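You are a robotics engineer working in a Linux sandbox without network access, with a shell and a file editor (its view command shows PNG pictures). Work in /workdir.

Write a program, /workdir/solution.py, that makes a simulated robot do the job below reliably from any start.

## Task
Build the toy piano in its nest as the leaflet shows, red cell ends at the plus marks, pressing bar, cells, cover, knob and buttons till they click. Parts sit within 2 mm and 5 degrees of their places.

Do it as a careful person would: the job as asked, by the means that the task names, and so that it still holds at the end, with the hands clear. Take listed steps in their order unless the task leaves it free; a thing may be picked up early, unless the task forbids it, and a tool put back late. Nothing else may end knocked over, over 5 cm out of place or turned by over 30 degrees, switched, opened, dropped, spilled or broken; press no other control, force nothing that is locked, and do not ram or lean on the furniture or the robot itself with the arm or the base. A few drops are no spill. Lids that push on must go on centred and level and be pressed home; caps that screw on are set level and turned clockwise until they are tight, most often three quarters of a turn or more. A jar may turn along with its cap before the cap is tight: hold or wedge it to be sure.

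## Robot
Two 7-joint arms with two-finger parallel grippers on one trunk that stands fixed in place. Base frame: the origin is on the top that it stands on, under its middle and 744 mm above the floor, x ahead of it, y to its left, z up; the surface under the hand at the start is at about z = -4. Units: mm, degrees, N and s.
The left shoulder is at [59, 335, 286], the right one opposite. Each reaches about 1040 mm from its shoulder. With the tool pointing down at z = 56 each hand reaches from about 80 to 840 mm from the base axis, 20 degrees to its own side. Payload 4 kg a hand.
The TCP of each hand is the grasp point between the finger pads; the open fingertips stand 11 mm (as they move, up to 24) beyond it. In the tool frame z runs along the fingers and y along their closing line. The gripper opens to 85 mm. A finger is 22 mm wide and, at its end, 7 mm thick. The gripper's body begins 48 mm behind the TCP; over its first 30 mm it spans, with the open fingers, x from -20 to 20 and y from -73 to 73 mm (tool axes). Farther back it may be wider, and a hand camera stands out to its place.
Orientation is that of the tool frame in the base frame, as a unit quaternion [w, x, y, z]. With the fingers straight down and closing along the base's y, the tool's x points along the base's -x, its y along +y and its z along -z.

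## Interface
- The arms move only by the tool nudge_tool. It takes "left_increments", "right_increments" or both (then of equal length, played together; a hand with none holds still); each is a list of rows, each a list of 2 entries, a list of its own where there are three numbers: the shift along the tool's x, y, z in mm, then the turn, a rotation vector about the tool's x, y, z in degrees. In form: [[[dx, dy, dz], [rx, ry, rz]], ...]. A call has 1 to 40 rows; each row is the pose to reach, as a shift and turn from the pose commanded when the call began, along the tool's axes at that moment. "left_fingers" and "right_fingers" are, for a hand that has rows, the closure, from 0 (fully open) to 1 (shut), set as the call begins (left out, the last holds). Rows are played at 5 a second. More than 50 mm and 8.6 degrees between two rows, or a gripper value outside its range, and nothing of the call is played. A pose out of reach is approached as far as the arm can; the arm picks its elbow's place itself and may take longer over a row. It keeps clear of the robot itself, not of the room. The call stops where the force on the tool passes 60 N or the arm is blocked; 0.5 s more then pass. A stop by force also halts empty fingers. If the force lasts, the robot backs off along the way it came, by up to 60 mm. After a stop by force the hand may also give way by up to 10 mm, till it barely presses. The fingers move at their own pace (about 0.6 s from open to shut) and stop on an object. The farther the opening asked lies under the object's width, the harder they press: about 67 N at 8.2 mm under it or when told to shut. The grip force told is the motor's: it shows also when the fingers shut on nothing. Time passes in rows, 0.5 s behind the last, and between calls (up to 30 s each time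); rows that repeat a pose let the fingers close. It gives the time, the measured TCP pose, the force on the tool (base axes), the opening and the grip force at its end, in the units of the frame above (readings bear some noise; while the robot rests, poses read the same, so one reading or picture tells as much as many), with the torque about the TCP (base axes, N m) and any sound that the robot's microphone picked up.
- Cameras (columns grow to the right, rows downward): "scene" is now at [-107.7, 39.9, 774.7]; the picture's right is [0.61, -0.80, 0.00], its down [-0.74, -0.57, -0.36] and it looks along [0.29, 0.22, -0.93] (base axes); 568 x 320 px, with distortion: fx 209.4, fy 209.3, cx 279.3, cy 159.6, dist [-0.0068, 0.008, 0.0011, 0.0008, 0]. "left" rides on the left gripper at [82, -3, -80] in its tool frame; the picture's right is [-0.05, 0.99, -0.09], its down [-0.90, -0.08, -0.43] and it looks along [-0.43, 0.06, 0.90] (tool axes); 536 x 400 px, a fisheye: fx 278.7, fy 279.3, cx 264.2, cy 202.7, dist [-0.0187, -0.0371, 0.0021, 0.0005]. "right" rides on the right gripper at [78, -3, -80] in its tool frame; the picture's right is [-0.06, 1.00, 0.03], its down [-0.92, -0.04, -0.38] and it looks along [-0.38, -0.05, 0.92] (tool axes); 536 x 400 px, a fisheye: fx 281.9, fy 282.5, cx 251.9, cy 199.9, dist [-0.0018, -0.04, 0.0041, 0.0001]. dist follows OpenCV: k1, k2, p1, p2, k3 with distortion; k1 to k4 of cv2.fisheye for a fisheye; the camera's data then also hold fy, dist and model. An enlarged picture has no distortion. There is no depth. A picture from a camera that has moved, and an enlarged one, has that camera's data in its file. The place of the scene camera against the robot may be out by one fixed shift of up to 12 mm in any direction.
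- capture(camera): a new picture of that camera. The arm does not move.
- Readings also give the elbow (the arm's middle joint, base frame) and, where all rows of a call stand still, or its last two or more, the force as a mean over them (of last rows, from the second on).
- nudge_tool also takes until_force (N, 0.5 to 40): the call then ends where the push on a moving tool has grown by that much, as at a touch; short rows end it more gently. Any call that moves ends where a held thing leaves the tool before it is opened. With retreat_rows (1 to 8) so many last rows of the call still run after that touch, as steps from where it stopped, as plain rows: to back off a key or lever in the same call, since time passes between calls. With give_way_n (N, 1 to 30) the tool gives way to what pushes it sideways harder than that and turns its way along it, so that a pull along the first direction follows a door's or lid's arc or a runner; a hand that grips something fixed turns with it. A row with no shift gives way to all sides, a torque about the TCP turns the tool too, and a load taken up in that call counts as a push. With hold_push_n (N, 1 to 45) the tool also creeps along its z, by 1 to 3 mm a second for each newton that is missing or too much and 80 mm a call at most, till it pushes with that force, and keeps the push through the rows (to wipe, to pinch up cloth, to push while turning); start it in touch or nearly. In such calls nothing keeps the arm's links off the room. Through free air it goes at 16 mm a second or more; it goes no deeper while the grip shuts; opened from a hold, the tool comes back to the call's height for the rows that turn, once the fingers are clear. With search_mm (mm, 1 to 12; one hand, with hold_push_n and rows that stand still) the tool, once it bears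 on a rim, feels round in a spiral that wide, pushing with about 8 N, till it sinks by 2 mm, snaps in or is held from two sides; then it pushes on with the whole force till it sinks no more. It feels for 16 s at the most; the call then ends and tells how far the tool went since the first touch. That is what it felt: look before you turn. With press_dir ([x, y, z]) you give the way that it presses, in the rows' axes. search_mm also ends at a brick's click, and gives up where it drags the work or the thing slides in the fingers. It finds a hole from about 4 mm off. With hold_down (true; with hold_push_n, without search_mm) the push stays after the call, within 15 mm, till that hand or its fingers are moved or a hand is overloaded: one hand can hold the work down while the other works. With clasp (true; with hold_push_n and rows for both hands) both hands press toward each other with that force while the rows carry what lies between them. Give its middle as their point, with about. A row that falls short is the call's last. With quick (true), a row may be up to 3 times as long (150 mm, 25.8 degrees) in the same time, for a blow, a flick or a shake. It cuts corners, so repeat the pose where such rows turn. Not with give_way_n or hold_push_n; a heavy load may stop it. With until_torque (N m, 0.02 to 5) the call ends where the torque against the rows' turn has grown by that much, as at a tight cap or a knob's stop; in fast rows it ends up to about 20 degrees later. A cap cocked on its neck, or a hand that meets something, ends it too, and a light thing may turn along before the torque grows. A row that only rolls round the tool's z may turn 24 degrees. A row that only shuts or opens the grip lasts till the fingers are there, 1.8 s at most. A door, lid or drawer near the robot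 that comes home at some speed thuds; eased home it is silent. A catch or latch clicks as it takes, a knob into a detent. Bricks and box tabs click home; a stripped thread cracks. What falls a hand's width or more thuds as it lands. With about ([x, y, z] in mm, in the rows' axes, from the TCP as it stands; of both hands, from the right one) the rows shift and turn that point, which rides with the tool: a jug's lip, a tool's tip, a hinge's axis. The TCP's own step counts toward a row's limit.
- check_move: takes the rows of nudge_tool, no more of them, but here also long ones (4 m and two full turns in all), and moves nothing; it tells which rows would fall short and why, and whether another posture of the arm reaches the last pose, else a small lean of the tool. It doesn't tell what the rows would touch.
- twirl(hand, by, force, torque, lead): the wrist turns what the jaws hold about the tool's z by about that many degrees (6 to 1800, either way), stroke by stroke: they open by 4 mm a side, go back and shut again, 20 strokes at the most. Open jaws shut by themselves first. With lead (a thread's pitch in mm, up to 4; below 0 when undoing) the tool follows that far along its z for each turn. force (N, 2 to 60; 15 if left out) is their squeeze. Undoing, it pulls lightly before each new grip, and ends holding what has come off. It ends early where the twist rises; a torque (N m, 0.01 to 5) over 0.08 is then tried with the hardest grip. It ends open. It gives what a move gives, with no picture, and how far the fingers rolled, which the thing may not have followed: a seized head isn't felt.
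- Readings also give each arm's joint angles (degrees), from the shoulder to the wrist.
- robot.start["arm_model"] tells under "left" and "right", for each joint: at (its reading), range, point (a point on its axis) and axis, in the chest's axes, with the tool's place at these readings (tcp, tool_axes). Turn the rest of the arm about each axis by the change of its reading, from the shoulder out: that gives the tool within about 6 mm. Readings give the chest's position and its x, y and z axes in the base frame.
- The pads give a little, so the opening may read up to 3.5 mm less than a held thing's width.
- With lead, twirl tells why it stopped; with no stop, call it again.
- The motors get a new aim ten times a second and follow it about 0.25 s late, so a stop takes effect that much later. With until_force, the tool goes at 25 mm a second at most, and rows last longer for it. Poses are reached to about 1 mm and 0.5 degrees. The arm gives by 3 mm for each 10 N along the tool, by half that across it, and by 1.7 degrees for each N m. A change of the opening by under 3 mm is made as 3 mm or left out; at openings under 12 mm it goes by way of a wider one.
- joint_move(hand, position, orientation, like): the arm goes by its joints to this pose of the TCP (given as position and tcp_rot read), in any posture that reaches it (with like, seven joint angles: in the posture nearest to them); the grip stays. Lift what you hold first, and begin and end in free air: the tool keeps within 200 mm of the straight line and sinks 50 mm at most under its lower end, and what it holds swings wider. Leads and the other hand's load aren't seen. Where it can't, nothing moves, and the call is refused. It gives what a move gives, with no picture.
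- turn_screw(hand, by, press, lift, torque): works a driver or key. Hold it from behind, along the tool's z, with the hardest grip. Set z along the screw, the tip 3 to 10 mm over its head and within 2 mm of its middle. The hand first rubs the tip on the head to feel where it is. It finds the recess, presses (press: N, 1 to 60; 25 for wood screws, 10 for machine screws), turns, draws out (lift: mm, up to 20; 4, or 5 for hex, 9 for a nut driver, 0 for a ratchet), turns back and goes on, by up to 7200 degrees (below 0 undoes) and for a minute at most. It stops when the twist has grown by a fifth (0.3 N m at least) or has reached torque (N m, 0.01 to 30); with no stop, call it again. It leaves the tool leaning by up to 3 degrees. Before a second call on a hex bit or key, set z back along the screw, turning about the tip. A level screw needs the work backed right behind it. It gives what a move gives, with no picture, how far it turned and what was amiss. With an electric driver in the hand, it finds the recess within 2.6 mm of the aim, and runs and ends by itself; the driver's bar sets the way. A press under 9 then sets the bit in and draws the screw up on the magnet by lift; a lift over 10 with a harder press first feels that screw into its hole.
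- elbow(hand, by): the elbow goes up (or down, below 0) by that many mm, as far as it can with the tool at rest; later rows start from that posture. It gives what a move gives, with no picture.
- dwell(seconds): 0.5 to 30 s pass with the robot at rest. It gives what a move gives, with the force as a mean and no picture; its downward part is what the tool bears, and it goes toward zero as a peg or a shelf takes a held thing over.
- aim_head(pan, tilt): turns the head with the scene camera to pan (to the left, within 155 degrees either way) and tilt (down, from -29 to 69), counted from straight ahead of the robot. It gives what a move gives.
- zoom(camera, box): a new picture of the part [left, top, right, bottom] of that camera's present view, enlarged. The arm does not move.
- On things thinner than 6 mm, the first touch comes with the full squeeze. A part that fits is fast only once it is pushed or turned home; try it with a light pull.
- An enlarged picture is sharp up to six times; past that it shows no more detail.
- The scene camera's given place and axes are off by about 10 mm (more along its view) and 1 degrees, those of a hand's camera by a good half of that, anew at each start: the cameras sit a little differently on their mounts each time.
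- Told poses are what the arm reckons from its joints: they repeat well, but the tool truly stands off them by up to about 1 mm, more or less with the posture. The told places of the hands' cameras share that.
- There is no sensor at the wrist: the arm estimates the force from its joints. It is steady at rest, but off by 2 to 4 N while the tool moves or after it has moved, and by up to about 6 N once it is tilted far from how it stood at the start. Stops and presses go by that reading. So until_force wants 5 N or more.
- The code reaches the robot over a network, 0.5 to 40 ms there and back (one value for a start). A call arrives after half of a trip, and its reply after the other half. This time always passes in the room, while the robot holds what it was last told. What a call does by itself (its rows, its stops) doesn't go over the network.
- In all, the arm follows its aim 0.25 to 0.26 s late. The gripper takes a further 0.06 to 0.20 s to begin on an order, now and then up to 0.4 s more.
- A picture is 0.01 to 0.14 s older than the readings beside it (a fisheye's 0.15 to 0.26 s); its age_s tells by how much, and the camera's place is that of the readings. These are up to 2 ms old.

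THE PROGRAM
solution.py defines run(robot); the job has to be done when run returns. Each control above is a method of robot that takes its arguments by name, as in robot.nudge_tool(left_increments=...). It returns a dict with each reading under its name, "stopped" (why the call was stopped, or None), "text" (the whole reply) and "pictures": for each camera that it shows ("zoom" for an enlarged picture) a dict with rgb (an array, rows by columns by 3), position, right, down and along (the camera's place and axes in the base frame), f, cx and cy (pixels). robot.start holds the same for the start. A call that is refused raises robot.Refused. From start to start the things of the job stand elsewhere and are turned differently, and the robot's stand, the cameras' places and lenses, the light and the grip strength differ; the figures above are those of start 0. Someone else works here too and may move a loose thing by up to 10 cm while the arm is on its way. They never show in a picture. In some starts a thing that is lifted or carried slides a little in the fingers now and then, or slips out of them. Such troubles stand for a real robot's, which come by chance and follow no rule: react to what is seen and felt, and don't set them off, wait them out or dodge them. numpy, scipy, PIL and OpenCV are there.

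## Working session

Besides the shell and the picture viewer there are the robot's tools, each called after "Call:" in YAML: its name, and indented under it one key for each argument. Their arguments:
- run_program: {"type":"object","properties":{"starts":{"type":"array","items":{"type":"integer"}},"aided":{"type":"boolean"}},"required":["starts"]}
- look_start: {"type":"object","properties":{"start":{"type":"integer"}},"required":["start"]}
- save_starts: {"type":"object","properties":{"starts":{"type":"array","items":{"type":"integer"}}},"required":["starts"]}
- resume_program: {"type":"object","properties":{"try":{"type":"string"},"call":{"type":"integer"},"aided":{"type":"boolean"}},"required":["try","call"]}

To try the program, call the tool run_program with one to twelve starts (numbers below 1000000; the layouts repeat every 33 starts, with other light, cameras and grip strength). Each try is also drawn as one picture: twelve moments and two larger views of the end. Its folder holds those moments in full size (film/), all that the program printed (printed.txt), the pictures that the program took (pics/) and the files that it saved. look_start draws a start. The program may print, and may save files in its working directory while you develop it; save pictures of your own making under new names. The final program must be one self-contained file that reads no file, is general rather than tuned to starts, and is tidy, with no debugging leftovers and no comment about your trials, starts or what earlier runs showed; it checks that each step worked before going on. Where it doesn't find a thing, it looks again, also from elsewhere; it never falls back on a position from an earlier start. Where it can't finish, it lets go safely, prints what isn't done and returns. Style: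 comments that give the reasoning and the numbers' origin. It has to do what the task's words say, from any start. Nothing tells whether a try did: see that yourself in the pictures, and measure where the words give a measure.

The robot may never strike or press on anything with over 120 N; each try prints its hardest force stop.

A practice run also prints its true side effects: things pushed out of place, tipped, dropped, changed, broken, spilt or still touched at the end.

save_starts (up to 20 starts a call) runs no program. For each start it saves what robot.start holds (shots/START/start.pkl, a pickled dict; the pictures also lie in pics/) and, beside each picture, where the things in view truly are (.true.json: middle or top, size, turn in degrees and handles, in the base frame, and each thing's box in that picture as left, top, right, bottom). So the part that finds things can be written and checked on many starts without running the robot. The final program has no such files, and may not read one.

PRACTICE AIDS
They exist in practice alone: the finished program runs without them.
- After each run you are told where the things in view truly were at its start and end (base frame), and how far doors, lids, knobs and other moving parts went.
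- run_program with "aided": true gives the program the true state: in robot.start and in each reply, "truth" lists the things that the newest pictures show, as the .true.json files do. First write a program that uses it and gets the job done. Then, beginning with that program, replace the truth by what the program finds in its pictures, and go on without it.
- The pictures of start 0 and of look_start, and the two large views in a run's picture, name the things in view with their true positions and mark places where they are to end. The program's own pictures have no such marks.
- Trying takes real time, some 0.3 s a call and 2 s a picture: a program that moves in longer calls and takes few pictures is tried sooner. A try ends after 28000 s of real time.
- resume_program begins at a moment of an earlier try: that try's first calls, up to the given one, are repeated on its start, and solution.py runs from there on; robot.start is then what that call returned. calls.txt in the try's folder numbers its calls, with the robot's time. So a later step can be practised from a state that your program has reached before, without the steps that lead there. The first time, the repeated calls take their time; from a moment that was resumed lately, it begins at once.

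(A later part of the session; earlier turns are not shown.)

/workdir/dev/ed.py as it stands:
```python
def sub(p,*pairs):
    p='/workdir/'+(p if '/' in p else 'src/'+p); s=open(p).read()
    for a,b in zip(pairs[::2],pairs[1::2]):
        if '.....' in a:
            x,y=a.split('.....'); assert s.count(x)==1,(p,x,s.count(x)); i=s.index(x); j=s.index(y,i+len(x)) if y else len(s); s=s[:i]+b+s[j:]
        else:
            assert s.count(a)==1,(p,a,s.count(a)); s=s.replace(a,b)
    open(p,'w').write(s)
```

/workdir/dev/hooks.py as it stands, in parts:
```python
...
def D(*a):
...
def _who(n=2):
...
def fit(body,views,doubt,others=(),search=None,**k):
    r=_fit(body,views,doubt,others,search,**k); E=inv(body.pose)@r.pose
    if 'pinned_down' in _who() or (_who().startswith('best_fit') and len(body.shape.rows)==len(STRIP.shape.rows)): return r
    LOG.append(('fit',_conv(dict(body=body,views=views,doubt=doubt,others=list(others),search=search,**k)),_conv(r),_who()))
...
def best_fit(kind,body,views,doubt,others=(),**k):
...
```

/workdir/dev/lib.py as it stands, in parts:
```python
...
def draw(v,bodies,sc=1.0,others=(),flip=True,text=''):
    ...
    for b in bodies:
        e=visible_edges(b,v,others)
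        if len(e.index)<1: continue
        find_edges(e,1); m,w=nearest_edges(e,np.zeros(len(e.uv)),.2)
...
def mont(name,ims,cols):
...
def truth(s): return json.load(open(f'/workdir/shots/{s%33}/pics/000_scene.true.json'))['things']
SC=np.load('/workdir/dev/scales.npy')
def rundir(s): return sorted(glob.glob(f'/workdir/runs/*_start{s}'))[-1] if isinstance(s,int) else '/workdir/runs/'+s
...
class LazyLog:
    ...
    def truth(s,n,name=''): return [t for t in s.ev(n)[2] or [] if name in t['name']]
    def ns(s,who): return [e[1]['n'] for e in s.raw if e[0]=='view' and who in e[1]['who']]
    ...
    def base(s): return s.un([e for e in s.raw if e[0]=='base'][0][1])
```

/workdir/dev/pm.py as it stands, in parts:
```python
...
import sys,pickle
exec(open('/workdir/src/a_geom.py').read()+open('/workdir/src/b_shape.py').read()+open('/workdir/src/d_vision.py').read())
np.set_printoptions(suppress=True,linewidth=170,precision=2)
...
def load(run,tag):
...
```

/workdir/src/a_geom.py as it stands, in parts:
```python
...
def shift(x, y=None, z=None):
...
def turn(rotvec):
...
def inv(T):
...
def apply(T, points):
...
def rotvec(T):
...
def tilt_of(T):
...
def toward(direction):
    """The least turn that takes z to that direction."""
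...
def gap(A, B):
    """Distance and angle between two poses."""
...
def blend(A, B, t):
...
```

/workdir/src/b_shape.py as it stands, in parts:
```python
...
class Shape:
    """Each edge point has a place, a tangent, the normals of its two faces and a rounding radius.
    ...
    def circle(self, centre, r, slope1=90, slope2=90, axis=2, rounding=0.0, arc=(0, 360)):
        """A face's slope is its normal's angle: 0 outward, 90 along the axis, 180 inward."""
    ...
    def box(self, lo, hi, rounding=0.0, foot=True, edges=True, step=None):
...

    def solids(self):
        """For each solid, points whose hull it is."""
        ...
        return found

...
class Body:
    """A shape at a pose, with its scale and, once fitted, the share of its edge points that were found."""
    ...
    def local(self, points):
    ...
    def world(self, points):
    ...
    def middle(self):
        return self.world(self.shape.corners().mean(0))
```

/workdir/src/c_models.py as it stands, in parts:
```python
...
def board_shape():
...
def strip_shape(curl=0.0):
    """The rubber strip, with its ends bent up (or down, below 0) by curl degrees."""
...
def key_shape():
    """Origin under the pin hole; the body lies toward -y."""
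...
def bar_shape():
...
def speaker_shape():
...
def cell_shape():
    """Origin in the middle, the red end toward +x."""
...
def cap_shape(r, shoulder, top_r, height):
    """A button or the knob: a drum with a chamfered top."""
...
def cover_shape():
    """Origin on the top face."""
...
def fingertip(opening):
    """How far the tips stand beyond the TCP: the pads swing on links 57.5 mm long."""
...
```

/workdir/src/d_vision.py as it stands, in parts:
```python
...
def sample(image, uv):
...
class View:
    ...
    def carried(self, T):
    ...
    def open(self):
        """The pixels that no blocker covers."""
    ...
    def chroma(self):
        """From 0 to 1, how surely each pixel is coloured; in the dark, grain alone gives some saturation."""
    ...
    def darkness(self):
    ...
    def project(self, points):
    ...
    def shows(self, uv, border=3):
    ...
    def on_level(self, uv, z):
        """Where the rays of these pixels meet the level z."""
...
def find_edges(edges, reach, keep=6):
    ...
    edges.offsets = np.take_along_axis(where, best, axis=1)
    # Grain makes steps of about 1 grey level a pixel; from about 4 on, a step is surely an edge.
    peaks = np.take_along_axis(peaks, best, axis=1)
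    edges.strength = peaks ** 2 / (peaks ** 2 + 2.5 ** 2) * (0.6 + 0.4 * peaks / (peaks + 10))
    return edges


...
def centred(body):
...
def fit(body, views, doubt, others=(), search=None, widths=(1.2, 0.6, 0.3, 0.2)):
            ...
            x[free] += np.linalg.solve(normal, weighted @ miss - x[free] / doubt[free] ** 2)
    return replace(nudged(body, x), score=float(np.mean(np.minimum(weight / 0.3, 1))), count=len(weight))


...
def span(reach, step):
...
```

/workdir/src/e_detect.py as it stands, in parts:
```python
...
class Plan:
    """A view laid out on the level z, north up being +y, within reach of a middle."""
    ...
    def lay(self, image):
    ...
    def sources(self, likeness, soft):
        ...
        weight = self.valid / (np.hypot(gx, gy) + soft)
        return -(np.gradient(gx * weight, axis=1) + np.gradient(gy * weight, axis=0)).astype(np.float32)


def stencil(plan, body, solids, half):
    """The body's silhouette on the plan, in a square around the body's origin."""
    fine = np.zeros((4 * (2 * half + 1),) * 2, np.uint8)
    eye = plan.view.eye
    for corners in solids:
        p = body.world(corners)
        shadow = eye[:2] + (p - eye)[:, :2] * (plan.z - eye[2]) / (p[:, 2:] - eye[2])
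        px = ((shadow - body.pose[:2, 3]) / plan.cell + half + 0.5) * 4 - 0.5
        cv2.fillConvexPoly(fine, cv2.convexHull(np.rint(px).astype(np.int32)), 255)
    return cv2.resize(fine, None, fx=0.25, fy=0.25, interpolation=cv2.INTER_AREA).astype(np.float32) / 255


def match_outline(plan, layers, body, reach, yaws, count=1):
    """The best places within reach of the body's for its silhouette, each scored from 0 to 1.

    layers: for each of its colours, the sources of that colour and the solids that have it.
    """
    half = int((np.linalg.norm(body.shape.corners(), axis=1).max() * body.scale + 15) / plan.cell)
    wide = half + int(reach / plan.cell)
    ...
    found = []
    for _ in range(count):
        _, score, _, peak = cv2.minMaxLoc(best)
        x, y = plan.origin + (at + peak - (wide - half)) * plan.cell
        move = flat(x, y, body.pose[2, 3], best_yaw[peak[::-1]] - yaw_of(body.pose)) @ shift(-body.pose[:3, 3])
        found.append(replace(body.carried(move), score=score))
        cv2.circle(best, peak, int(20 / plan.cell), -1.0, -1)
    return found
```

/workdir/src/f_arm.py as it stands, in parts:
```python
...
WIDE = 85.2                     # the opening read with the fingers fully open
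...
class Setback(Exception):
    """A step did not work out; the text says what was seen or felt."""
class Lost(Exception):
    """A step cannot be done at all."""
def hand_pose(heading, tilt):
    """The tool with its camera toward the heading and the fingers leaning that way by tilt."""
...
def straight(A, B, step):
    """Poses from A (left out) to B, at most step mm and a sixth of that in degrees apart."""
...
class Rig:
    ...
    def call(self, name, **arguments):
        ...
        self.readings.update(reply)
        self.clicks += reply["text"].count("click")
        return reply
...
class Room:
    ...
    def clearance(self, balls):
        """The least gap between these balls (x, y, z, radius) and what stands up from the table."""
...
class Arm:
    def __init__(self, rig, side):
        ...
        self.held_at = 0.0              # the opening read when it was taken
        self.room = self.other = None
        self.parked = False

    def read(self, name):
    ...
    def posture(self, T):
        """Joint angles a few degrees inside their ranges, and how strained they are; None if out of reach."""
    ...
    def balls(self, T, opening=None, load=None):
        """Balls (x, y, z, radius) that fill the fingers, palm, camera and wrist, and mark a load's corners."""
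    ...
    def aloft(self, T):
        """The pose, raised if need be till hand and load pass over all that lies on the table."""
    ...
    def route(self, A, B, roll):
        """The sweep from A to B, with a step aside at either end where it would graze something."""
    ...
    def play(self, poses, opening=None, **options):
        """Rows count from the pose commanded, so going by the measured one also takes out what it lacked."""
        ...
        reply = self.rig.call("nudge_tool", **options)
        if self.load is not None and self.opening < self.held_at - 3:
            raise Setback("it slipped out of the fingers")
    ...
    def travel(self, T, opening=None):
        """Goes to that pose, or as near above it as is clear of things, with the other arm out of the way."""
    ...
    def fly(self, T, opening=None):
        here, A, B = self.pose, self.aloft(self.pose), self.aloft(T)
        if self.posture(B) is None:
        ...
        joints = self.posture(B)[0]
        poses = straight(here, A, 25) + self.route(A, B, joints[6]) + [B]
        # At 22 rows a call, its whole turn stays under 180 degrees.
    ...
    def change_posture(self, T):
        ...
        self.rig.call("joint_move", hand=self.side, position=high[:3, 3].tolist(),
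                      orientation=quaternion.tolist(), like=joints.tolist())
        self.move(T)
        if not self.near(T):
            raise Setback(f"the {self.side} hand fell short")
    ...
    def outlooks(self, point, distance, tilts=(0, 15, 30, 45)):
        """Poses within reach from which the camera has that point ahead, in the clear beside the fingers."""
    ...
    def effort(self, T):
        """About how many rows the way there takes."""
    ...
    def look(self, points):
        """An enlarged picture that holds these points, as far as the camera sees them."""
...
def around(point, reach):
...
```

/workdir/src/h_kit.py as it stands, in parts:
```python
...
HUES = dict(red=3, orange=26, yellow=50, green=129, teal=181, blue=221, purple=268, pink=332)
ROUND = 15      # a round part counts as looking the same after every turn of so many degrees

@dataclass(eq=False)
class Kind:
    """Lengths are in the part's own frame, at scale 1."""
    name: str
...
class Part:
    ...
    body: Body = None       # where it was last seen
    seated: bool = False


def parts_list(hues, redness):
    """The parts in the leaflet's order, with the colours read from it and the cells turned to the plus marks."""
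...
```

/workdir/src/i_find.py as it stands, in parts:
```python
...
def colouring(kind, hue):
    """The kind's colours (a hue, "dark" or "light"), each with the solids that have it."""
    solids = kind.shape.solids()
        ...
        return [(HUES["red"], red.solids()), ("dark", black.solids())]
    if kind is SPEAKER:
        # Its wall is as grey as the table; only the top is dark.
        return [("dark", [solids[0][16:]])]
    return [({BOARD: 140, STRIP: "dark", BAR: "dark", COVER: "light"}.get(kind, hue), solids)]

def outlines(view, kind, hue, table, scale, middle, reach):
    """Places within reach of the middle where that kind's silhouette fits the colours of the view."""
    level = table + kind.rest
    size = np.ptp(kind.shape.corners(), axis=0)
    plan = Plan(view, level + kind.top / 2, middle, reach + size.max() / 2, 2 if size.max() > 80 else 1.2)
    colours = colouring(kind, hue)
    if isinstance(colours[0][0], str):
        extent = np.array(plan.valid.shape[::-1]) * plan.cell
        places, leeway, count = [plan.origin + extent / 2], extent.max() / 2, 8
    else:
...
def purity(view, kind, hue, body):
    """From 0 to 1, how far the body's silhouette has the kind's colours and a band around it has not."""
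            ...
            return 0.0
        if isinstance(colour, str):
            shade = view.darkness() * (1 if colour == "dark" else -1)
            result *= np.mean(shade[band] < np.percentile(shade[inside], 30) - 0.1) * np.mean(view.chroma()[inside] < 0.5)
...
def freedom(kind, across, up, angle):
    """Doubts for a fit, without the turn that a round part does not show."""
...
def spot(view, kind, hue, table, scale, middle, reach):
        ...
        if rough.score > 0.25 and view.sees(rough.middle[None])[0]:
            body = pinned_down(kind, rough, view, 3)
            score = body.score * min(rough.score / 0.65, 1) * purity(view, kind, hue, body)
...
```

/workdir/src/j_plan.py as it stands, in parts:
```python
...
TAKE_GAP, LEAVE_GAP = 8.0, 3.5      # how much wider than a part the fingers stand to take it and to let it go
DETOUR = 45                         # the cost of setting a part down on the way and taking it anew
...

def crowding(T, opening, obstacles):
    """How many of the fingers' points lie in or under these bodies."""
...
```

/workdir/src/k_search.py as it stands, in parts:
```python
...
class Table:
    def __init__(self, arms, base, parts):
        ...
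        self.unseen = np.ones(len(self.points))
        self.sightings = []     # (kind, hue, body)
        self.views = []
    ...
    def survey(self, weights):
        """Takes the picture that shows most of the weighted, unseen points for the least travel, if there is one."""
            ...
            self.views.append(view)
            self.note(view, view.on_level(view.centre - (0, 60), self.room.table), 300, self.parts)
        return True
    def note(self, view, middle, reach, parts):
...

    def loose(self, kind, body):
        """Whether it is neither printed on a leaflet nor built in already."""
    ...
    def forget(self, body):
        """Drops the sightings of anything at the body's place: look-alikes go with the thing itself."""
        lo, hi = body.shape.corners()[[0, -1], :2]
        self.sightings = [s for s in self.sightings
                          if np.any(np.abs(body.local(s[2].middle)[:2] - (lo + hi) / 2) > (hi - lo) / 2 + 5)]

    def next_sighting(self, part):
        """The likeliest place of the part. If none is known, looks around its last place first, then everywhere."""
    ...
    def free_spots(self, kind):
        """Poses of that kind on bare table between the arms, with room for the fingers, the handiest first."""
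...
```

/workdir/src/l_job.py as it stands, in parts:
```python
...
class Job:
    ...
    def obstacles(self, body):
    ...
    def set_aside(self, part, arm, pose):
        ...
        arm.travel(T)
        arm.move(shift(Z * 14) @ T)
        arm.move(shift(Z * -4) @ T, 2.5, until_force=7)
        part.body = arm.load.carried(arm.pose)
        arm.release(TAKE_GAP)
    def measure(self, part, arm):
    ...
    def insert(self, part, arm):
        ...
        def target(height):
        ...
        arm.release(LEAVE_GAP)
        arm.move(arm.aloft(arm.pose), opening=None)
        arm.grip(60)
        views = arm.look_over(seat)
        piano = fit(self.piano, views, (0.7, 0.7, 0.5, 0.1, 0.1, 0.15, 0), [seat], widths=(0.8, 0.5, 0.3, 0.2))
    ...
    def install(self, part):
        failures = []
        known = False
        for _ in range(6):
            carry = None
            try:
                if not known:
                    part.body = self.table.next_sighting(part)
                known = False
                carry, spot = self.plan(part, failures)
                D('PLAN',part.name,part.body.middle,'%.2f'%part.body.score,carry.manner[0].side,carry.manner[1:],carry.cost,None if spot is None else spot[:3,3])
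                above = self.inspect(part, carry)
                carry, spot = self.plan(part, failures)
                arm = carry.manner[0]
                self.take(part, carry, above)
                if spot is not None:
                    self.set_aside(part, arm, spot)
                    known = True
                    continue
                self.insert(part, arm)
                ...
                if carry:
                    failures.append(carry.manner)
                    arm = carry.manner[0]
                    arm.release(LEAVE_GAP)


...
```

View /workdir/v/a.png

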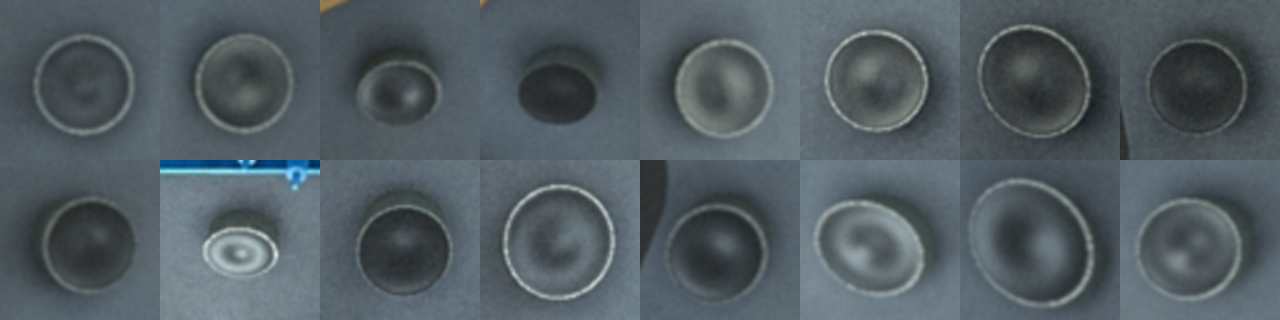

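```bash
cd /workdir && cat > /tmp/e.py <<'E'
import sys; sys.path.insert(0,'/workdir/dev')
from ed import sub
sub('b_shape.py','''    def solids(self):''','''    def crosswise(self):
        """Only the edges that run across x: they alone tell where a long part begins and ends."""
        part = copy.copy(self)
        part.rows = self.rows[np.abs(self.rows[:, 4]) > 0.85]
        return part

    def solids(self):''')
sub('d_vision.py','''    # Grain makes steps of about 1 grey level a pixel; from about 4 on, a step is surely an edge.''','''    # Grain makes steps of up to 2 grey levels a pixel; from about 4 on, a step is surely an edge.''',
'peaks ** 2 / (peaks ** 2 + 2.5 ** 2)','peaks ** 4 / (peaks ** 4 + 2.5 ** 4)','np.minimum(weight / 0.3, 1)','np.minimum(weight / 0.4, 1)',
'''        covered = np.zeros(self.rgb.shape[:2], np.uint8).....    def chroma''','''        return self.silhouette([body.world(corners) for body in self.blockers for corners in body.shape.solids()]) == 0

    @cached_property
    def steps(self):
        """The pixels on sharp edges; shadows and the table's grain are softer."""
        return cv2.Canny(cv2.GaussianBlur(self.rgb, (0, 0), 1.0), 30, 60, L2gradient=True) > 0

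    def silhouette(self, solids):
        mask = np.zeros(self.rgb.shape[:2], np.uint8)
        for corners in solids:
            uv, depth = self.project(corners)
            if depth.min() > 1:
                cv2.fillConvexPoly(mask, cv2.convexHull(np.rint(uv).astype(np.int32)), 1)
        return mask

''')
sub('e_detect.py','''        return -(np.gradient(gx * weight, axis=1) + np.gradient(gy * weight, axis=0)).astype(np.float32)
''','''        return -(np.gradient(gx * weight, axis=1) + np.gradient(gy * weight, axis=0)).astype(np.float32)

    def rings(self, radius, count):
        """The middles and scores of the best circles of that radius, be they lighter or darker than the ground."""
        gy, gx = np.gradient(cv2.GaussianBlur(self.lay(self.view.darkness()), (0, 0), 0.7))
        # Squared, a slope and its opposite are the same complex number.
        slopes = (gx + 1j * gy) ** 2 / (gx ** 2 + gy ** 2 + 0.02 ** 2) * self.valid
        steps = span(radius + 4, self.cell)
        offsets = steps + 1j * steps[:, None]
        ring = np.exp(-0.5 * ((np.abs(offsets) - radius) / 1.2) ** 2)
        ring = ring / ring.sum() * np.exp(2j * np.angle(offsets))
        scores = sum(cv2.filter2D(part(slopes).astype(np.float32), -1, part(ring)) for part in (np.real, np.imag))
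        return [(self.origin + np.array(peak) * self.cell, score) for peak, score in peaks_of(scores, count, 20 / self.cell)]


def peaks_of(scores, count, apart):
    for _ in range(count):
        _, score, _, peak = cv2.minMaxLoc(scores)
        cv2.circle(scores, peak, int(apart), -1.0, -1)
        yield peak, score
''','''    for _ in range(count):
        _, score, _, peak = cv2.minMaxLoc(best)
''','''    for peak, score in peaks_of(best, count, max(20 / plan.cell, half / 4)):
''','''        cv2.circle(best, peak, int(20 / plan.cell), -1.0, -1)
''','')
sub('h_kit.py','''@dataclass(eq=False)
class Kind:.....@dataclass(eq=False)
class Part:''','''@dataclass(frozen=True)
class Grip:
    """Where the pads take a part. Lengths are in the part's own frame, at scale 1."""
    width: float            # between the pads
    tips: float             # the height down to which the fingertips reach
    top: float              # the part's height there
    place: tuple = (0, 0)
    heading: int = 0        # the way that the held faces run
    cost: float = 0.0

    def shifted(self, *offsets):
        """This grip, and the same at these offsets along x, for where something is in the way."""
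        return [replace(self, place=(x, self.place[1]), cost=12 * (abs(x) > abs(offsets[0]))) for x in offsets]


@dataclass(eq=False)
class Kind:
    name: str
    shape: Shape
    repeat: int             # the turn after which it looks the same
    grips: list
    entry: float            # how far above its seat it meets the pins or rims that guide it
    rest: float = 3.0       # about how high above the table its origin waits
    squeeze: float = 9.0    # how far under its width the fingers are told to close
    drop: float = 0.0       # how far above its seat it is let go, where the fingers have no room lower down
    clicks: bool = False

    @property
    def size(self):
        return float(np.linalg.norm(np.ptp(self.shape.corners(), axis=0)))


# The board and the rubber strip are held by their edges, so gently; the board between two of the
# base's fins. A key's body has neighbours 2 mm away, but the stems are 20 mm apart. The rings
# around the speaker and the buttons are 6 mm high.
BOARD = Kind("contact board", board_shape(), 180, Grip(22, -1.5, 1.6).shifted(14, -14, 42, -42), 10.6,
             rest=13.6, squeeze=3, drop=7)
STRIP = Kind("dome strip", strip_shape(8), 180, [Grip(16, -0.6, 2.8)], 9, rest=7, squeeze=3, drop=2.5)
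KEY = Kind("key", key_shape(), 360, [Grip(8.1, 5, 13.75, (0, -22), 90), Grip(25.8, 4, 14, (0, -72), 90, 30)], 14, rest=2)
BAR = Kind("key bar", bar_shape(), 180, Grip(14, 1.5, 8).shifted(0, 42, -42), 7.5, rest=13.6, clicks=True)
SPEAKER = Kind("speaker", speaker_shape(), ROUND, [Grip(39.6, 6, 12)], 6, squeeze=5, drop=3)
CELL = Kind("cell", cell_shape(), 360, Grip(14.3, -3.5, 3.5).shifted(0, 20, -20) + [Grip(50.4, -3.5, 3.5, (0, 0), 90, 20)],
            12.3, rest=12, clicks=True)
COVER = Kind("cover", cover_shape(), 360, Grip(8.6, 7.5, 24, (0, 9.3)).shifted(0, 25, -25), 8, rest=22.7, clicks=True)
BUTTON = Kind("button", cap_shape(8.95, 12.85, 6.8, 15.7), ROUND, [Grip(17.9, 7, 12.85)], 6, rest=4, clicks=True)
KNOB = Kind("knob", cap_shape(12.45, 13.4, 11.1, 15.2), ROUND, [Grip(24.9, 5, 13.4)], 9, rest=4, clicks=True)


''')
sub('i_find.py','''    if kind is SPEAKER:
        # Its wall.....    return [({BOARD''','''    if kind is SPEAKER:
        # Its glossy top shows anything from black to light grey.
        return [("grey", solids)]
''','''(a hue, "dark" or "light")''','''(a hue, "dark", "grey" or "light")''',
'''    level = table + kind.rest
    size = np.ptp(kind.shape.corners(), axis=0)
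    plan = Plan(view, level + kind.top / 2, middle, reach + size.max() / 2, 2 if size.max() > 80 else 1.2)
''','''    level = table + kind.rest
    size = np.ptp(kind.shape.corners(), axis=0)
    if kind is SPEAKER:
        rings = Plan(view, level + size[2], middle, reach + size[0], 1).rings(size[0] / 2 * scale, 6)
        return [Body(kind.shape, shift(*place, level), scale, score) for place, score in rings]
    plan = Plan(view, level + 4, middle, reach + size.max() / 2, 2 if size.max() > 80 else 1.2)
''','''        mask = np.zeros(view.rgb.shape[:2], np.uint8).....        depth, distance =''','''        mask = view.silhouette([body.world(corners) for corners in solids])
''','''        if isinstance(colour, str):
            shade''','''        if colour == "grey":
            result *= np.mean(view.chroma()[inside] < 0.5)
        elif isinstance(colour, str):
            shade''',
'''def pinned_down(.....def spot(''','''def pinned_down(kind, body, view):
    """The body fitted to one view, from a place good to 3 mm across the line of sight.

    Its height stays, and its scale takes up the error in that.
    """
    swing = 0 if kind.repeat == ROUND else min(np.degrees(6 / kind.size), 9)
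    lean = min(600 / kind.size, 10)
    doubt, widths = (5, 5, 0, lean * (kind is not CELL), lean, swing, 0.03), (1.2, 0.8, 0.5, 0.3, 0.2)
    body = fit(centred(body), [view], doubt, widths=widths,
               search=(span(3, 1), span(3, 1), 0, 0, 0, np.unique(swing * span(1, 0.25)), 0))
    if kind in (BOARD, STRIP, BAR):
        # Any long shadow has two such sides; the ends, holes, pads and domes tell the part.
        ends = fit(replace(body, shape=body.shape.crosswise()), [view], (30, 0, 0, 0, 0, 0, 0.03), widths=(0.8, 0.5),
                   search=(span(30, 0.5), 0, 0, 0, 0, 0, span(0.03, 0.005)))
        body = fit(replace(ends, shape=body.shape), [view], doubt, widths=widths[1:])
        body.score *= ends.score
    return body


''','pinned_down(kind, rough, view, 3)','pinned_down(kind, rough, view)')
sub('f_arm.py','''        self.room = self.other = None
''','''        self.aim, self.aim_readings = self.pose, 1      # the pose commanded, and how many readings tell it
        self.room = self.other = None
''','''        """Rows count from the pose commanded,.....        options[f"{self.side}_incr''','''        """Plays these poses as rows.

        Rows count from the pose commanded, which is not told. The joints stick and slip around it
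        by up to 0.6 mm at the tool, so it is taken as the mean of the readings since the last long move.
        """
        back = inv(self.aim)
''','''        if self.load is not None and self.opening <''','''        distance, angle = gap(self.aim, poses[-1])
        kept = distance < 100 and angle < 10 and self.near(poses[-1], 2) and not reply["stopped"]
        self.aim_readings = min(self.aim_readings + 1, 8) if kept else 1
        self.aim = blend(poses[-1], self.pose, 1 / self.aim_readings)
        if self.load is not None and self.opening <''',
'''        self.play([self.pose] * 3, opening).....    def travel(''','''        self.play([self.aim] * 3, opening)

    def move(self, T, step=25, opening=None, **options):
        """A straight move. The repeated rows let the arm come to rest before a picture, which is 0.26 s old."""
        return self.play(straight(self.aim, T, step) + [T] * 2, opening, **options)

    def feel(self, T, step=5):
        """A slow move that ends at a touch; gives how far short it ended."""
        self.move(T, step, until_force=8)
        return gap(self.pose, T)[0]

    def press(self, force, **options):
        """Pushes straight down with that force."""
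        return self.play([self.aim] * 6, hold_push_n=force, press_dir=(-self.aim[2, :3]).tolist(), **options)

    def ease(self):
        """Takes most of a push off, but not all, so as not to pull; the arm gives by 0.3 mm a newton."""
        for _ in range(3):
            if self.read("ft_force")[2] > 14:
                self.move(shift(Z * 0.3 * (self.read("ft_force")[2] - 6)) @ self.aim)

    def release(self, spare):
        """Opens by that much and draws the fingers straight up."""
        self.load = None
        self.ease()
        self.grip(max(self.opening + spare, 12.5))
        self.play(straight(self.aim, shift(Z * 25) @ self.aim, 8))

''','''here, A, B = self.pose, self.aloft(self.pose), self.aloft(T)''','''here, A, B = self.aim, self.aloft(self.aim), self.aloft(T)''',
'''self.route(A, B, joints[6]) + [B]''','''self.route(A, B, joints[6]) + [B] * 3''',
'''like=joints.tolist())
''','''like=joints.tolist())
        self.aim = self.pose
''','''        self.clicks += reply["text"].count("click")''','''        self.clicks += any(sound in str(reply.get("heard")) for sound in ("snap", "click"))''',
'''    def outlooks(self, point, distance, tilts=(0, 15, 30, 45)):.....            T = shift(point)''','''    def outlooks(self, point, distance, slant=12):
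        """Poses within reach from which the camera sees that point, at a slant toward the fingers (which are at 40)."""
        ahead = np.array([-np.sin(np.radians(slant)), 0, np.cos(np.radians(slant))])
        found = []
        for heading, tilt in itertools.product(range(0, 360, 20), (0, 15, 30, 45)):
''')
sub('j_plan.py','''@cache
def grasp_pose(.....def finger_points''','''@cache
def grasp_pose(grip, scale, heading, tilt):
    """The TCP in the part's frame. The hand tilts about its closing line, so the pads stay flat on the part."""
    x, up = (a.ravel() for a in np.meshgrid(span(11, 0.25), np.arange(0, 30, 0.25)))
    pad = np.column_stack([x, 0 * x, fingertip(grip.width * scale) - up])
    rounded = np.hypot(np.maximum(np.abs(x) - 8, 0), np.maximum(3 - up, 0)) <= 3
    pad = apply(hand_pose(heading, tilt), pad[rounded])
    lift = grip.tips * scale - pad[:, 2].min()
    touch = pad[pad[:, 2] + lift < grip.top * scale].mean(0)
    return shift(*(np.array(grip.place) * scale - touch[:2]), lift) @ hand_pose(heading, tilt)


''','''def holds(.....''','''def clutter(view, body, T, opening):
    """The length of the edges (mm) that the view shows beside the body, where the fingertips would come down."""
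    tip = fingertip(opening)
    prints = [apply(T, [(x, g * (opening / 2 + y), tip - z) for x in (-11.5, 11.5) for y in (-3, 7.5) for z in (0, 6)])
              for g in (-1, 1)]
    px = view.f / view.project(body.middle)[1]
    own = view.silhouette([body.world(corners) for corners in body.shape.solids()])
    own = cv2.dilate(own, np.ones((int(3 * px) | 1,) * 2))
    return np.count_nonzero(view.steps & (view.silhouette(prints) > own)) / px


@dataclass(frozen=True)
class Manner:
    """How a part sits in a hand."""
    arm: Arm
    grip: Grip
    heading: int
    tilt: int


def holds(arms, kind, body, spare, hindrance):
    """The ways to hold the body, as {manner: (cost, grasp)}, each at its best turn within the part's symmetry.

    A cost of 10 is about as bad as a tilt of 20 degrees. hindrance(T, opening) gives the cost of what is in the way.
    """
    found = {}
    for grip, back, tilt in itertools.product(kind.grips, (0, 180), (0, 10, -10, 20, -20, 30, 40, 50)):
        if back and kind.repeat < 360:
            continue
        opening = grip.width * body.scale + spare
        for yaw in range(0, 360, kind.repeat):
            grasp = turn(Z * yaw) @ grasp_pose(grip, body.scale, grip.heading + back, tilt)
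            T = body.pose @ grasp
            hindered = None
            for arm in arms:
                postures = arm.posture(T), arm.posture(shift(Z * 70) @ T)
                room = arm.room.clearance(arm.balls(T, opening))
                if None in postures or room < -4:
                    continue
                hindered = hindrance(T, opening) if hindered is None else hindered
                joints, strain = postures[0]
                # Tilted backward, the camera comes low and sees the part at a glancing angle.
                cost = (grip.cost + max(tilt ** 2 / 40, -1.5 * tilt) + strain + max(0, abs(joints[6]) - 150)
                        + max(0, 15 - room) + hindered + 3 * arm.parked)
                manner = Manner(arm, grip, grip.heading + back, tilt)
                if manner not in found or cost < found[manner][0]:
                    found[manner] = (cost, grasp)
    return found


@dataclass
class Carry:
    """One hand takes a part with one grasp and sets it down with another that the part's symmetry makes alike."""
    cost: float
    manner: Manner
    take: np.ndarray
    leave: np.ndarray


def best_carry(start, end, failures):
    """The cheapest manner that both sets of holds share; one that has failed costs more each time."""
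    carries = [Carry(start[manner][0] + end[manner][0] + 25 * failures.count(manner), manner,
                     start[manner][1], end[manner][1]) for manner in start if manner in end]
    return min(carries, key=lambda carry: carry.cost, default=Carry(np.inf, None, None, None))


''')
sub('k_search.py','''        steps = [cv2.morph.....                yield T''','''        busy = [(view, cv2.dilate(np.uint8(view.steps | (view.chroma() > 0.5) | ~view.open), np.ones((3, 3))))
                for view in self.views]
        for T, yaw in itertools.product(spots, [0] if kind.repeat == ROUND else range(0, kind.repeat, 30)):
            points = apply(T @ turn(Z * yaw), patch)
            if any(view.shows(uv := view.project(points)[0]).all() and not sample(mask, uv[:, None]).any()
                   for view, mask in busy):
''')
sub('l_job.py','''    def obstacles(self, body):.....    # Setting down''','''    def plan(self, part, view=None):
        """The next carry, and where it ends: None for the seat, else a free spot from which the seat is easier."""
        kind, body = part.kind, part.body
        near = [self.piano] + part.bumps + [other for _, _, other in self.table.sightings if other.score > 0.6
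                                            and 14 < np.linalg.norm((other.middle - body.middle)[:2]) < 160]
        start = holds(self.arms, kind, body, TAKE_GAP, lambda T, opening: 12 * np.sqrt(crowding(T, opening, near))
                      + (2 * clutter(view, body, T, opening) if view else 0))
        end = holds(self.arms, kind, self.seat(part).carried(shift(Z * kind.drop)), LEAVE_GAP,
                    lambda T, opening: 40 * np.sqrt(crowding(T, opening, [self.piano])))
        direct = best_carry(start, end, part.failures)
        options = [(direct.cost, direct, None)]
        least = sum(min((cost for cost, _ in ways.values()), default=np.inf) for ways in (start, end))
        if direct.cost > least + DETOUR:
            for pose in itertools.islice(self.table.free_spots(kind), 0, 120, 5):
                there = holds(self.arms, kind, replace(body, pose=pose), TAKE_GAP, lambda T, opening: 0)
                first, second = best_carry(start, there, part.failures), best_carry(there, end, part.failures)
                options.append((first.cost + second.cost + DETOUR, first, pose))
        cost, carry, pose = min(options, key=lambda option: option[0])
        if cost == np.inf:
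            raise Setback("no hand can get at it")
        return carry, pose

    def inspect(self, part):
        """Looks at the part from above, with the hand that is likely to take it, turned about as it will be then."""
        kind, rough = part.kind, part.body
        carry = best_carry(*(holds(self.arms, kind, body, TAKE_GAP, lambda T, opening: 0)
                             for body in (rough, self.seat(part))), part.failures)

        def cost(place):
            arm, T = place
            slant = tilt_of(toward((T @ arm.mount)[:3, 3] - rough.middle))
            if carry.manner and arm is carry.manner.arm:
                return slant + gap(T, rough.pose @ carry.take)[1] / 12
            return slant + arm.effort(T) / 4 + 20

        places = [(arm, T) for arm in self.arms
                  for T in arm.outlooks(rough.middle, 185 + 0.35 * kind.size, 4 + kind.size / 17)]
        if not places:
            raise Setback("no camera can get over it")
        arm, T = min(places, key=cost)
        arm.travel(T, WIDE)
        view = arm.look(around(rough.middle, kind.size / 2 + 35))
        found = [body for body in spot(view, kind, part.hue, self.room.table, rough.scale, rough.middle, 30)
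                 if body.score > 0.35 and self.table.loose(kind, body)]
        if not found:
            self.table.look_about(arm, part)
            raise Setback("it is not where it was seen")
        body = max(found, key=lambda body: body.score - np.linalg.norm(body.middle - rough.middle) / 300)
        part.body = best_fit(kind, body, [view], freedom(kind, 3, 5, 8), widths=(2, 1.2, 0.6, 0.3, 0.2))
        self.table.forget(part.body)
        return view

    # Taking --------------------------------------------------------------
    def take(self, part, carry, above):
        arm, grip, kind, body = carry.manner.arm, carry.manner.grip, part.kind, part.body
        width = grip.width * body.scale
        arm.travel(body.pose @ carry.take, width + TAKE_GAP)
        if arm.feel(shift(Z * (grip.top - grip.tips + 16)) @ body.pose @ carry.take) > 4:
            raise Setback("the hand met something above it")
        # The second picture, at a slant, gives the height.
        views = [above, arm.look(body.world(body.shape.corners() * 1.1 + np.sign(body.shape.corners()) * 10))]
        body = replace(body, pivot=inv(body.pose) @ shift(body.middle) @ toward(above.eye - body.middle))
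        body = fit(body, views, (1, 1, 6, 0, 0, 0, 0), search=(0, 0, span(9, 0.5), 0, 0, 0, 0))
        body = best_fit(kind, centred(body), views, freedom(kind, 1, 1, 3))
        body = fit(body, views[1:], freedom(kind, 0.7, 0.2, 0.3), widths=(0.8, 0.5, 0.3, 0.2))
        if body.score < 0.6:
            raise Setback("it has been moved")
        part.body = body
        T = body.pose @ carry.take
        arm.feel(shift(Z * (grip.top - grip.tips + 5)) @ T)
        if arm.feel(T, 3) > 1.6:
            part.bumps.append(Body(fingertip_marks(arm.opening), arm.pose))
            raise Setback("the fingers met something beside it")
        arm.grip(max(0.0, width - kind.squeeze))
        if not width - 4.5 < arm.opening < width + 3:
            raise Setback(f"the fingers closed to {arm.opening:.1f} mm on a part {width:.1f} mm wide")
        # The pads centre it and square it up; what else the hand was off by stays.
        off = inv(T) @ arm.pose
        off = shift(off[:3, 3] * (1, 0, 1)) @ turn(rotvec(off) * Y)
        arm.load, arm.held_at = replace(body, pose=inv(carry.leave @ off)), arm.opening

''','''        arm.move(shift(Z * 14) @ T)
        arm.move(shift(Z * -4) @ T, 2.5, until_force=7)
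''','''        arm.feel(shift(Z * 12) @ T)
        arm.feel(shift(Z * -3) @ T, 2)
''','''        arm.travel(target(kind.entry + 20)).....        arm.release(LEAVE_GAP)
        arm.move''','''        def height():
            return arm.pose[2, 3] - target(0)[2, 3]

        arm.travel(target(kind.entry + 20))
        arm.move(target(kind.entry + 20))
        seat = self.seat(part, self.measure(part, arm))
        clicks = self.rig.clicks
        jam = max(kind.drop + 1.5, kind.entry - 3.5)
        for attempt in range(3):
            arm.feel(target(kind.entry + 4))
            seat = self.seat(part, self.measure(part, arm))
            arm.move(target(kind.entry + 2))
            arm.feel(target(kind.drop or -1.5), 2)
            D('DEPTH',part.name,(inv(target(0))@arm.pose)[:3,3],'%.1f'%height(),self.rig.clicks-clicks)
            if height() > jam and attempt:
                arm.press(10, search_mm=3)
            if height() < jam:
                break
            arm.ease()
        for force in (20, 45):
            if kind.clicks and self.rig.clicks == clicks:
                arm.press(force)
                D('DEPTH',part.name,force,'%.1f'%height(),self.rig.clicks-clicks)
''','''        arm.move(arm.aloft(arm.pose), opening=None)
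        arm.grip(60)
''','''        arm.move(arm.aloft(arm.pose), opening=70)
        arm.grip(70)
''','''        failures = []
        known.....                self.take(''','''        known = False
        for _ in range(6):
            carry = None
            try:
                if not known:
                    part.body = self.table.next_sighting(part)
                known = False
                D('TRY',part.name,part.body.middle,'%.2f'%part.body.score)
                above = self.inspect(part)
                known = True
                carry, spot = self.plan(part, above)
                D('PLAN',part.name,carry.manner.arm.side,carry.manner.grip.place,carry.manner.heading,carry.manner.tilt,'%.0f'%carry.cost,None if spot is None else spot[:3,3])
                arm = carry.manner.arm
''','''                    known = True
                    continue''','''                    continue''','''                    failures.append(carry.manner)
                    arm = carry.manner[0]
                    arm.release(LEAVE_GAP)
''','''                    part.failures.append(carry.manner)
                    arm = carry.manner.arm
                    if arm.load:
                        part.body = arm.load.carried(arm.pose)
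                        part.body.pose[2, 3] = self.room.table + 10
                    arm.release(LEAVE_GAP)
        raise Lost(part.name)
''')
sub('k_search.py','''    def loose(''','''    def look_about(self, arm, part):
        """A thing that was moved lies within 100 mm; all else may have changed as well."""
        self.unseen[:] = 1
        self.note(arm.look(around(part.body.middle, 110 + part.kind.size / 2)), part.body.middle, 130, [part])

    def loose(''')
sub('j_plan.py','''def crowding(''','''def fingertip_marks(opening):
    """Two slabs just beyond the fingertips, to stand for whatever they have run into."""
    marks = Shape()
    for y in (-opening / 2 - 6.6, opening / 2):
        marks.box((-8, y, fingertip(opening) - 1), (8, y + 6.6, fingertip(opening) + 3), edges=False)
    return marks


def crowding(''')
sub('h_kit.py','''    seated: bool = False
''','''    seated: bool = False
    failures: list = field(default_factory=list)    # the manners of holding it that did not work out
    bumps: list = field(default_factory=list)       # where the fingers met something beside it
''')
sub('dev/hooks.py',"if 'pinned_down' in _who() or","if _who().startswith('pinned_down') or")
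E
python /tmp/e.py; cat > dev/t2.py <<'E'
exec(open('/workdir/dev/lib.py').read())
K=dict(board=(BOARD,[0]),strip=(STRIP,[0]),bar=(BAR,[0]),key=(KEY,HUES.values()),speaker=(SPEAKER,[0]),cell=(CELL,[0]),cover=(COVER,[0]))
for s in sys.argv[2:]:
    L=LazyLog(int(s) if s.isdigit() else s); B=L.base; tz=B.pose[2,3]-10.6; V=[L.view(n) for n in L.ns('survey<run')]
    T={(t['name'],tuple(t['centre'])):t for n in range(V[-1].n+1) for t in L.truth(n)}.values()
    for kind,hues in [K[k] for k in sys.argv[1].split(',')]:
        t0=time.time(); good=[];bad=[]
        for v in V:
            for b in [b for h in hues for b in spot(v,kind,h,tz,B.scale,v.on_level(v.centre-(0,60),tz),300)]:
                d=[b.middle-t['centre'] for t in T if t['name'].endswith(kind.name)]
                d=min(d,key=np.linalg.norm) if d else b.middle; e=np.linalg.norm(d[:2])
                (good if e<15 else bad).append('%.2f'%(b.score)+('/%d'%e if e<15 else 'v%d'%v.n+str(B.local(b.middle)[:2].round().astype(int))))
        print(s,kind.name,'%.1fs'%((time.time()-t0)/len(V)),'GOOD',' '.join(sorted(good)[:14]),' BAD',' '.join(sorted(bad)[::-1][:4]))
E
python dev/t2.py board,strip,bar,speaker,cover 010_start4
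```

```text
010_start4 contact board 0.1s GOOD 0.57/1  BAD 
010_start4 dome strip 0.6s GOOD 0.42/3  BAD 
010_start4 key bar 0.5s GOOD   BAD 0.20v15[-436   30]
010_start4 speaker 0.2s GOOD 0.92/1 0.93/2  BAD 0.49v14[-111  157] 0.45v10[106 179] 0.44v16[-107  157] 0.43v17[ 356 -190]
010_start4 cover 1.0s GOOD 0.27/5 0.30/1 0.85/0 0.85/0  BAD 0.28v17[ 366 -147] 0.26v17[ 283 -163] 0.26v12[ 361 -150] 0.22v17[ 364 -148]
```

```bash
cd /workdir && cat > dev/t4.py <<'E'
# t4.py run kind hue views... : score parts
exec(open('/workdir/dev/lib.py').read())
s=sys.argv[1]; L=LazyLog(int(s) if s.isdigit() else s); B=L.base; tz=B.pose[2,3]-10.6; ims=[]
for it in sys.argv[2:]:
    k,n=it.split(':')[:2]; kind=globals()[k.upper()]; v=L.view(int(n)); hue=int((it.split(':')+[0])[2])
    t=[t for t in L.truth(int(n)) if t['name'].endswith(kind.name)]
    mid=min([np.array(x['centre']) for x in t],key=lambda c:np.linalg.norm(v.project(c)[0]-268)) if t else v.on_level((268,268),tz)
    R=[r for r in outlines(v,kind,hue,tz,B.scale,mid,30) if np.linalg.norm(r.middle-mid)<45]
    b=None
    for r in R[:2][::-1]:
        b=pinned_down(kind,r,v); print(it,'rough %.2f'%r.score,(r.middle-mid).round(),'fit*ends %.2f fit %.2f pur %.2f'%(b.score,fit(b,[v],(.1,.1,0,0,0,0,0)).score,purity(v,kind,hue,b)),(b.middle-mid).round(),'%.3f'%(b.scale/B.scale))
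    ims.append(draw(v,[b] if b else [],0.85,text=it))
mont('a',ims,3)
E
python dev/t4.py 010_start4 bar:10 bar:14 bar:187 bar:175 board:18 strip:28
```

```text
bar:10 rough 0.29 [-6. -4.  1.] fit*ends 0.75 fit 0.75 pur 0.82 [-2.  1.  1.] 1.014
bar:187 rough 0.44 [-12. -36.   1.] fit*ends 0.21 fit 0.44 pur 0.77 [-17. -53.   1.] 1.020
bar:187 rough 0.45 [-2. -2.  1.] fit*ends 0.67 fit 0.84 pur 0.80 [ 0. -1.  1.] 0.998
bar:175 rough 0.40 [-12. -34.   1.] fit*ends 0.28 fit 0.52 pur 0.68 [-19. -54.   1.] 0.980
bar:175 rough 0.41 [-2.  2.  1.] fit*ends 0.62 fit 0.70 pur 0.73 [-4. -4.  1.] 0.959
board:18 rough 0.65 [1. 1. 1.] fit*ends 0.95 fit 0.95 pur 0.79 [ 0. -1.  1.] 0.997
strip:28 rough 0.51 [ -7. -35.   1.] fit*ends 0.55 fit 0.71 pur 0.87 [ -6. -28.   1.] 0.998
strip:28 rough 0.53 [-1.  1.  1.] fit*ends 0.83 fit 0.86 pur 0.95 [-1. -0.  1.] 0.994
```

View /workdir/v/a.png

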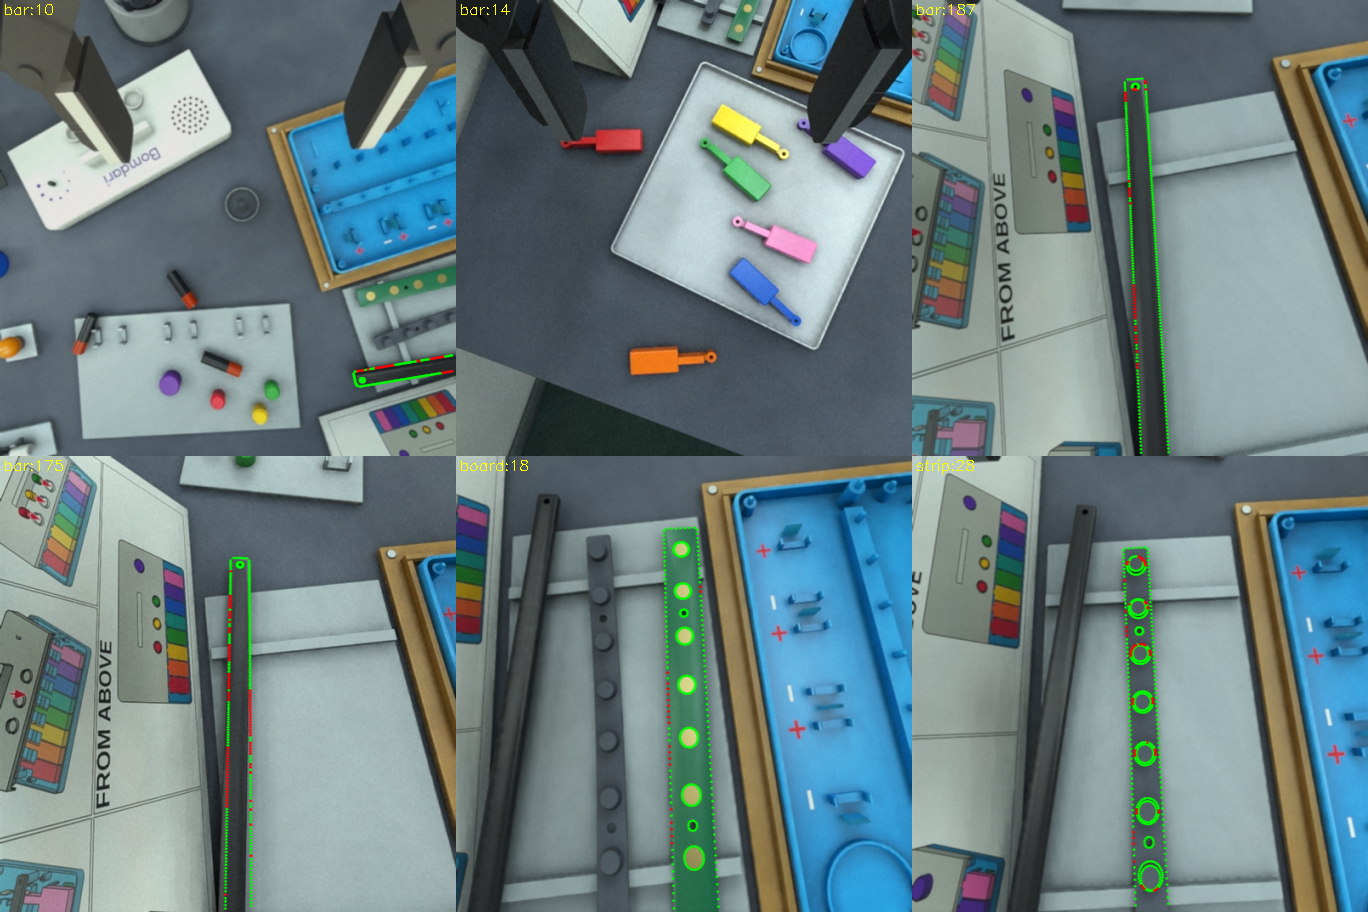

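```bash
cd /workdir && cat > /tmp/e.py <<'E'
import sys; sys.path.insert(0,'/workdir/dev')
from ed import sub
sub('i_find.py','scale, score) for place, score in rings]','scale, score ** 2) for place, score in rings]')
sub('k_search.py','''    def note(.....    def loose(''','''    def note(self, view, middle, reach):
        """Looks in the view for the parts that have not yet been seen clearly."""
        waiting = [(part.kind, part.hue) for part in self.parts if not part.seated]
        for kind, hue in dict.fromkeys(waiting):
            known = self.sightings[kind, hue]
            if sum(body.score > 0.75 for body in known) < waiting.count((kind, hue)):
                known += [body for body in spot(view, kind, hue, self.room.table, self.base.scale, middle, reach)
                          if self.loose(kind, body)]
                known.sort(key=lambda body: -body.score)
                known[:] = [body for i, body in enumerate(known) if all(apart(body, other) > 11 for other in known[:i])]

    def look_about(self, arm, part):
        """A thing that was moved lies within 100 mm; all else may have changed as well."""
        self.unseen[:] = 1
        self.note(arm.look(around(part.body.middle, 110 + part.kind.size / 2)), part.body.middle, 130)

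''','''        self.sightings = []     # (kind, hue, body)''','''        self.sightings = {(part.kind, part.hue): [] for part in parts}      # the best first''',
'self.room.table), 300, self.parts)','self.room.table), 300)',
'''        self.sightings = [s for s in self.sightings
.....    def free_spots''','''        for known in self.sightings.values():
            known[:] = [other for other in known
                        if np.any(np.abs(body.local(other.middle)[:2] - (lo + hi) / 2) > (hi - lo) / 2 + 5)]

    def next_sighting(self, part):
        """The likeliest place of the part. If none is known, looks around its last place first, then everywhere."""
        known = self.sightings[part.kind, part.hue]
        for _ in range(3):
            for reach in (130, 300, np.inf):
                near = np.linalg.norm(self.points - (part.body or self.base).middle, axis=1) < reach
                while not (known and known[0].score > 0.4) and self.survey(near):
                    pass
            if known:
                return known.pop(0)
            self.unseen[:] = 1
        raise Lost(f"the {part.name} is nowhere to be seen")

    def neighbours(self, body):
        return [other for known in self.sightings.values() for other in known
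                if other.score > 0.6 and 14 < apart(body, other) < 160]

''')
sub('b_shape.py','''        return self.world(self.shape.corners().mean(0))
''','''        return self.world(self.shape.corners().mean(0))


def apart(a, b):
    """How far apart two bodies' middles are, seen from above."""
    return float(np.linalg.norm((a.middle - b.middle)[:2]))
''')
sub('l_job.py','''part.bumps + [other.....        start = holds''','''part.bumps + self.table.neighbours(body)
''','''        self.table.forget(part.body)''','''        self.table.note(view, rough.middle, kind.size / 2)
        self.table.forget(part.body)''')
E
python /tmp/e.py; ./build.sh dev/hooks.py; cat > dev/s.sh <<'E'
#!/bin/sh
# summary of the newest runs: s.sh NNN [pattern]
for d in /workdir/runs/$1_*; do echo "== $d $(grep END $d/dev.txt)"; grep -E "${2:-SETBACK|Error|Lost}" $d/dev.txt | sed -E 's/ +/ /g' | cut -c1-${W:-130} | head -${N:-12}; done
E
chmod +x dev/s.sh
```

```text
1986 solution.py
```

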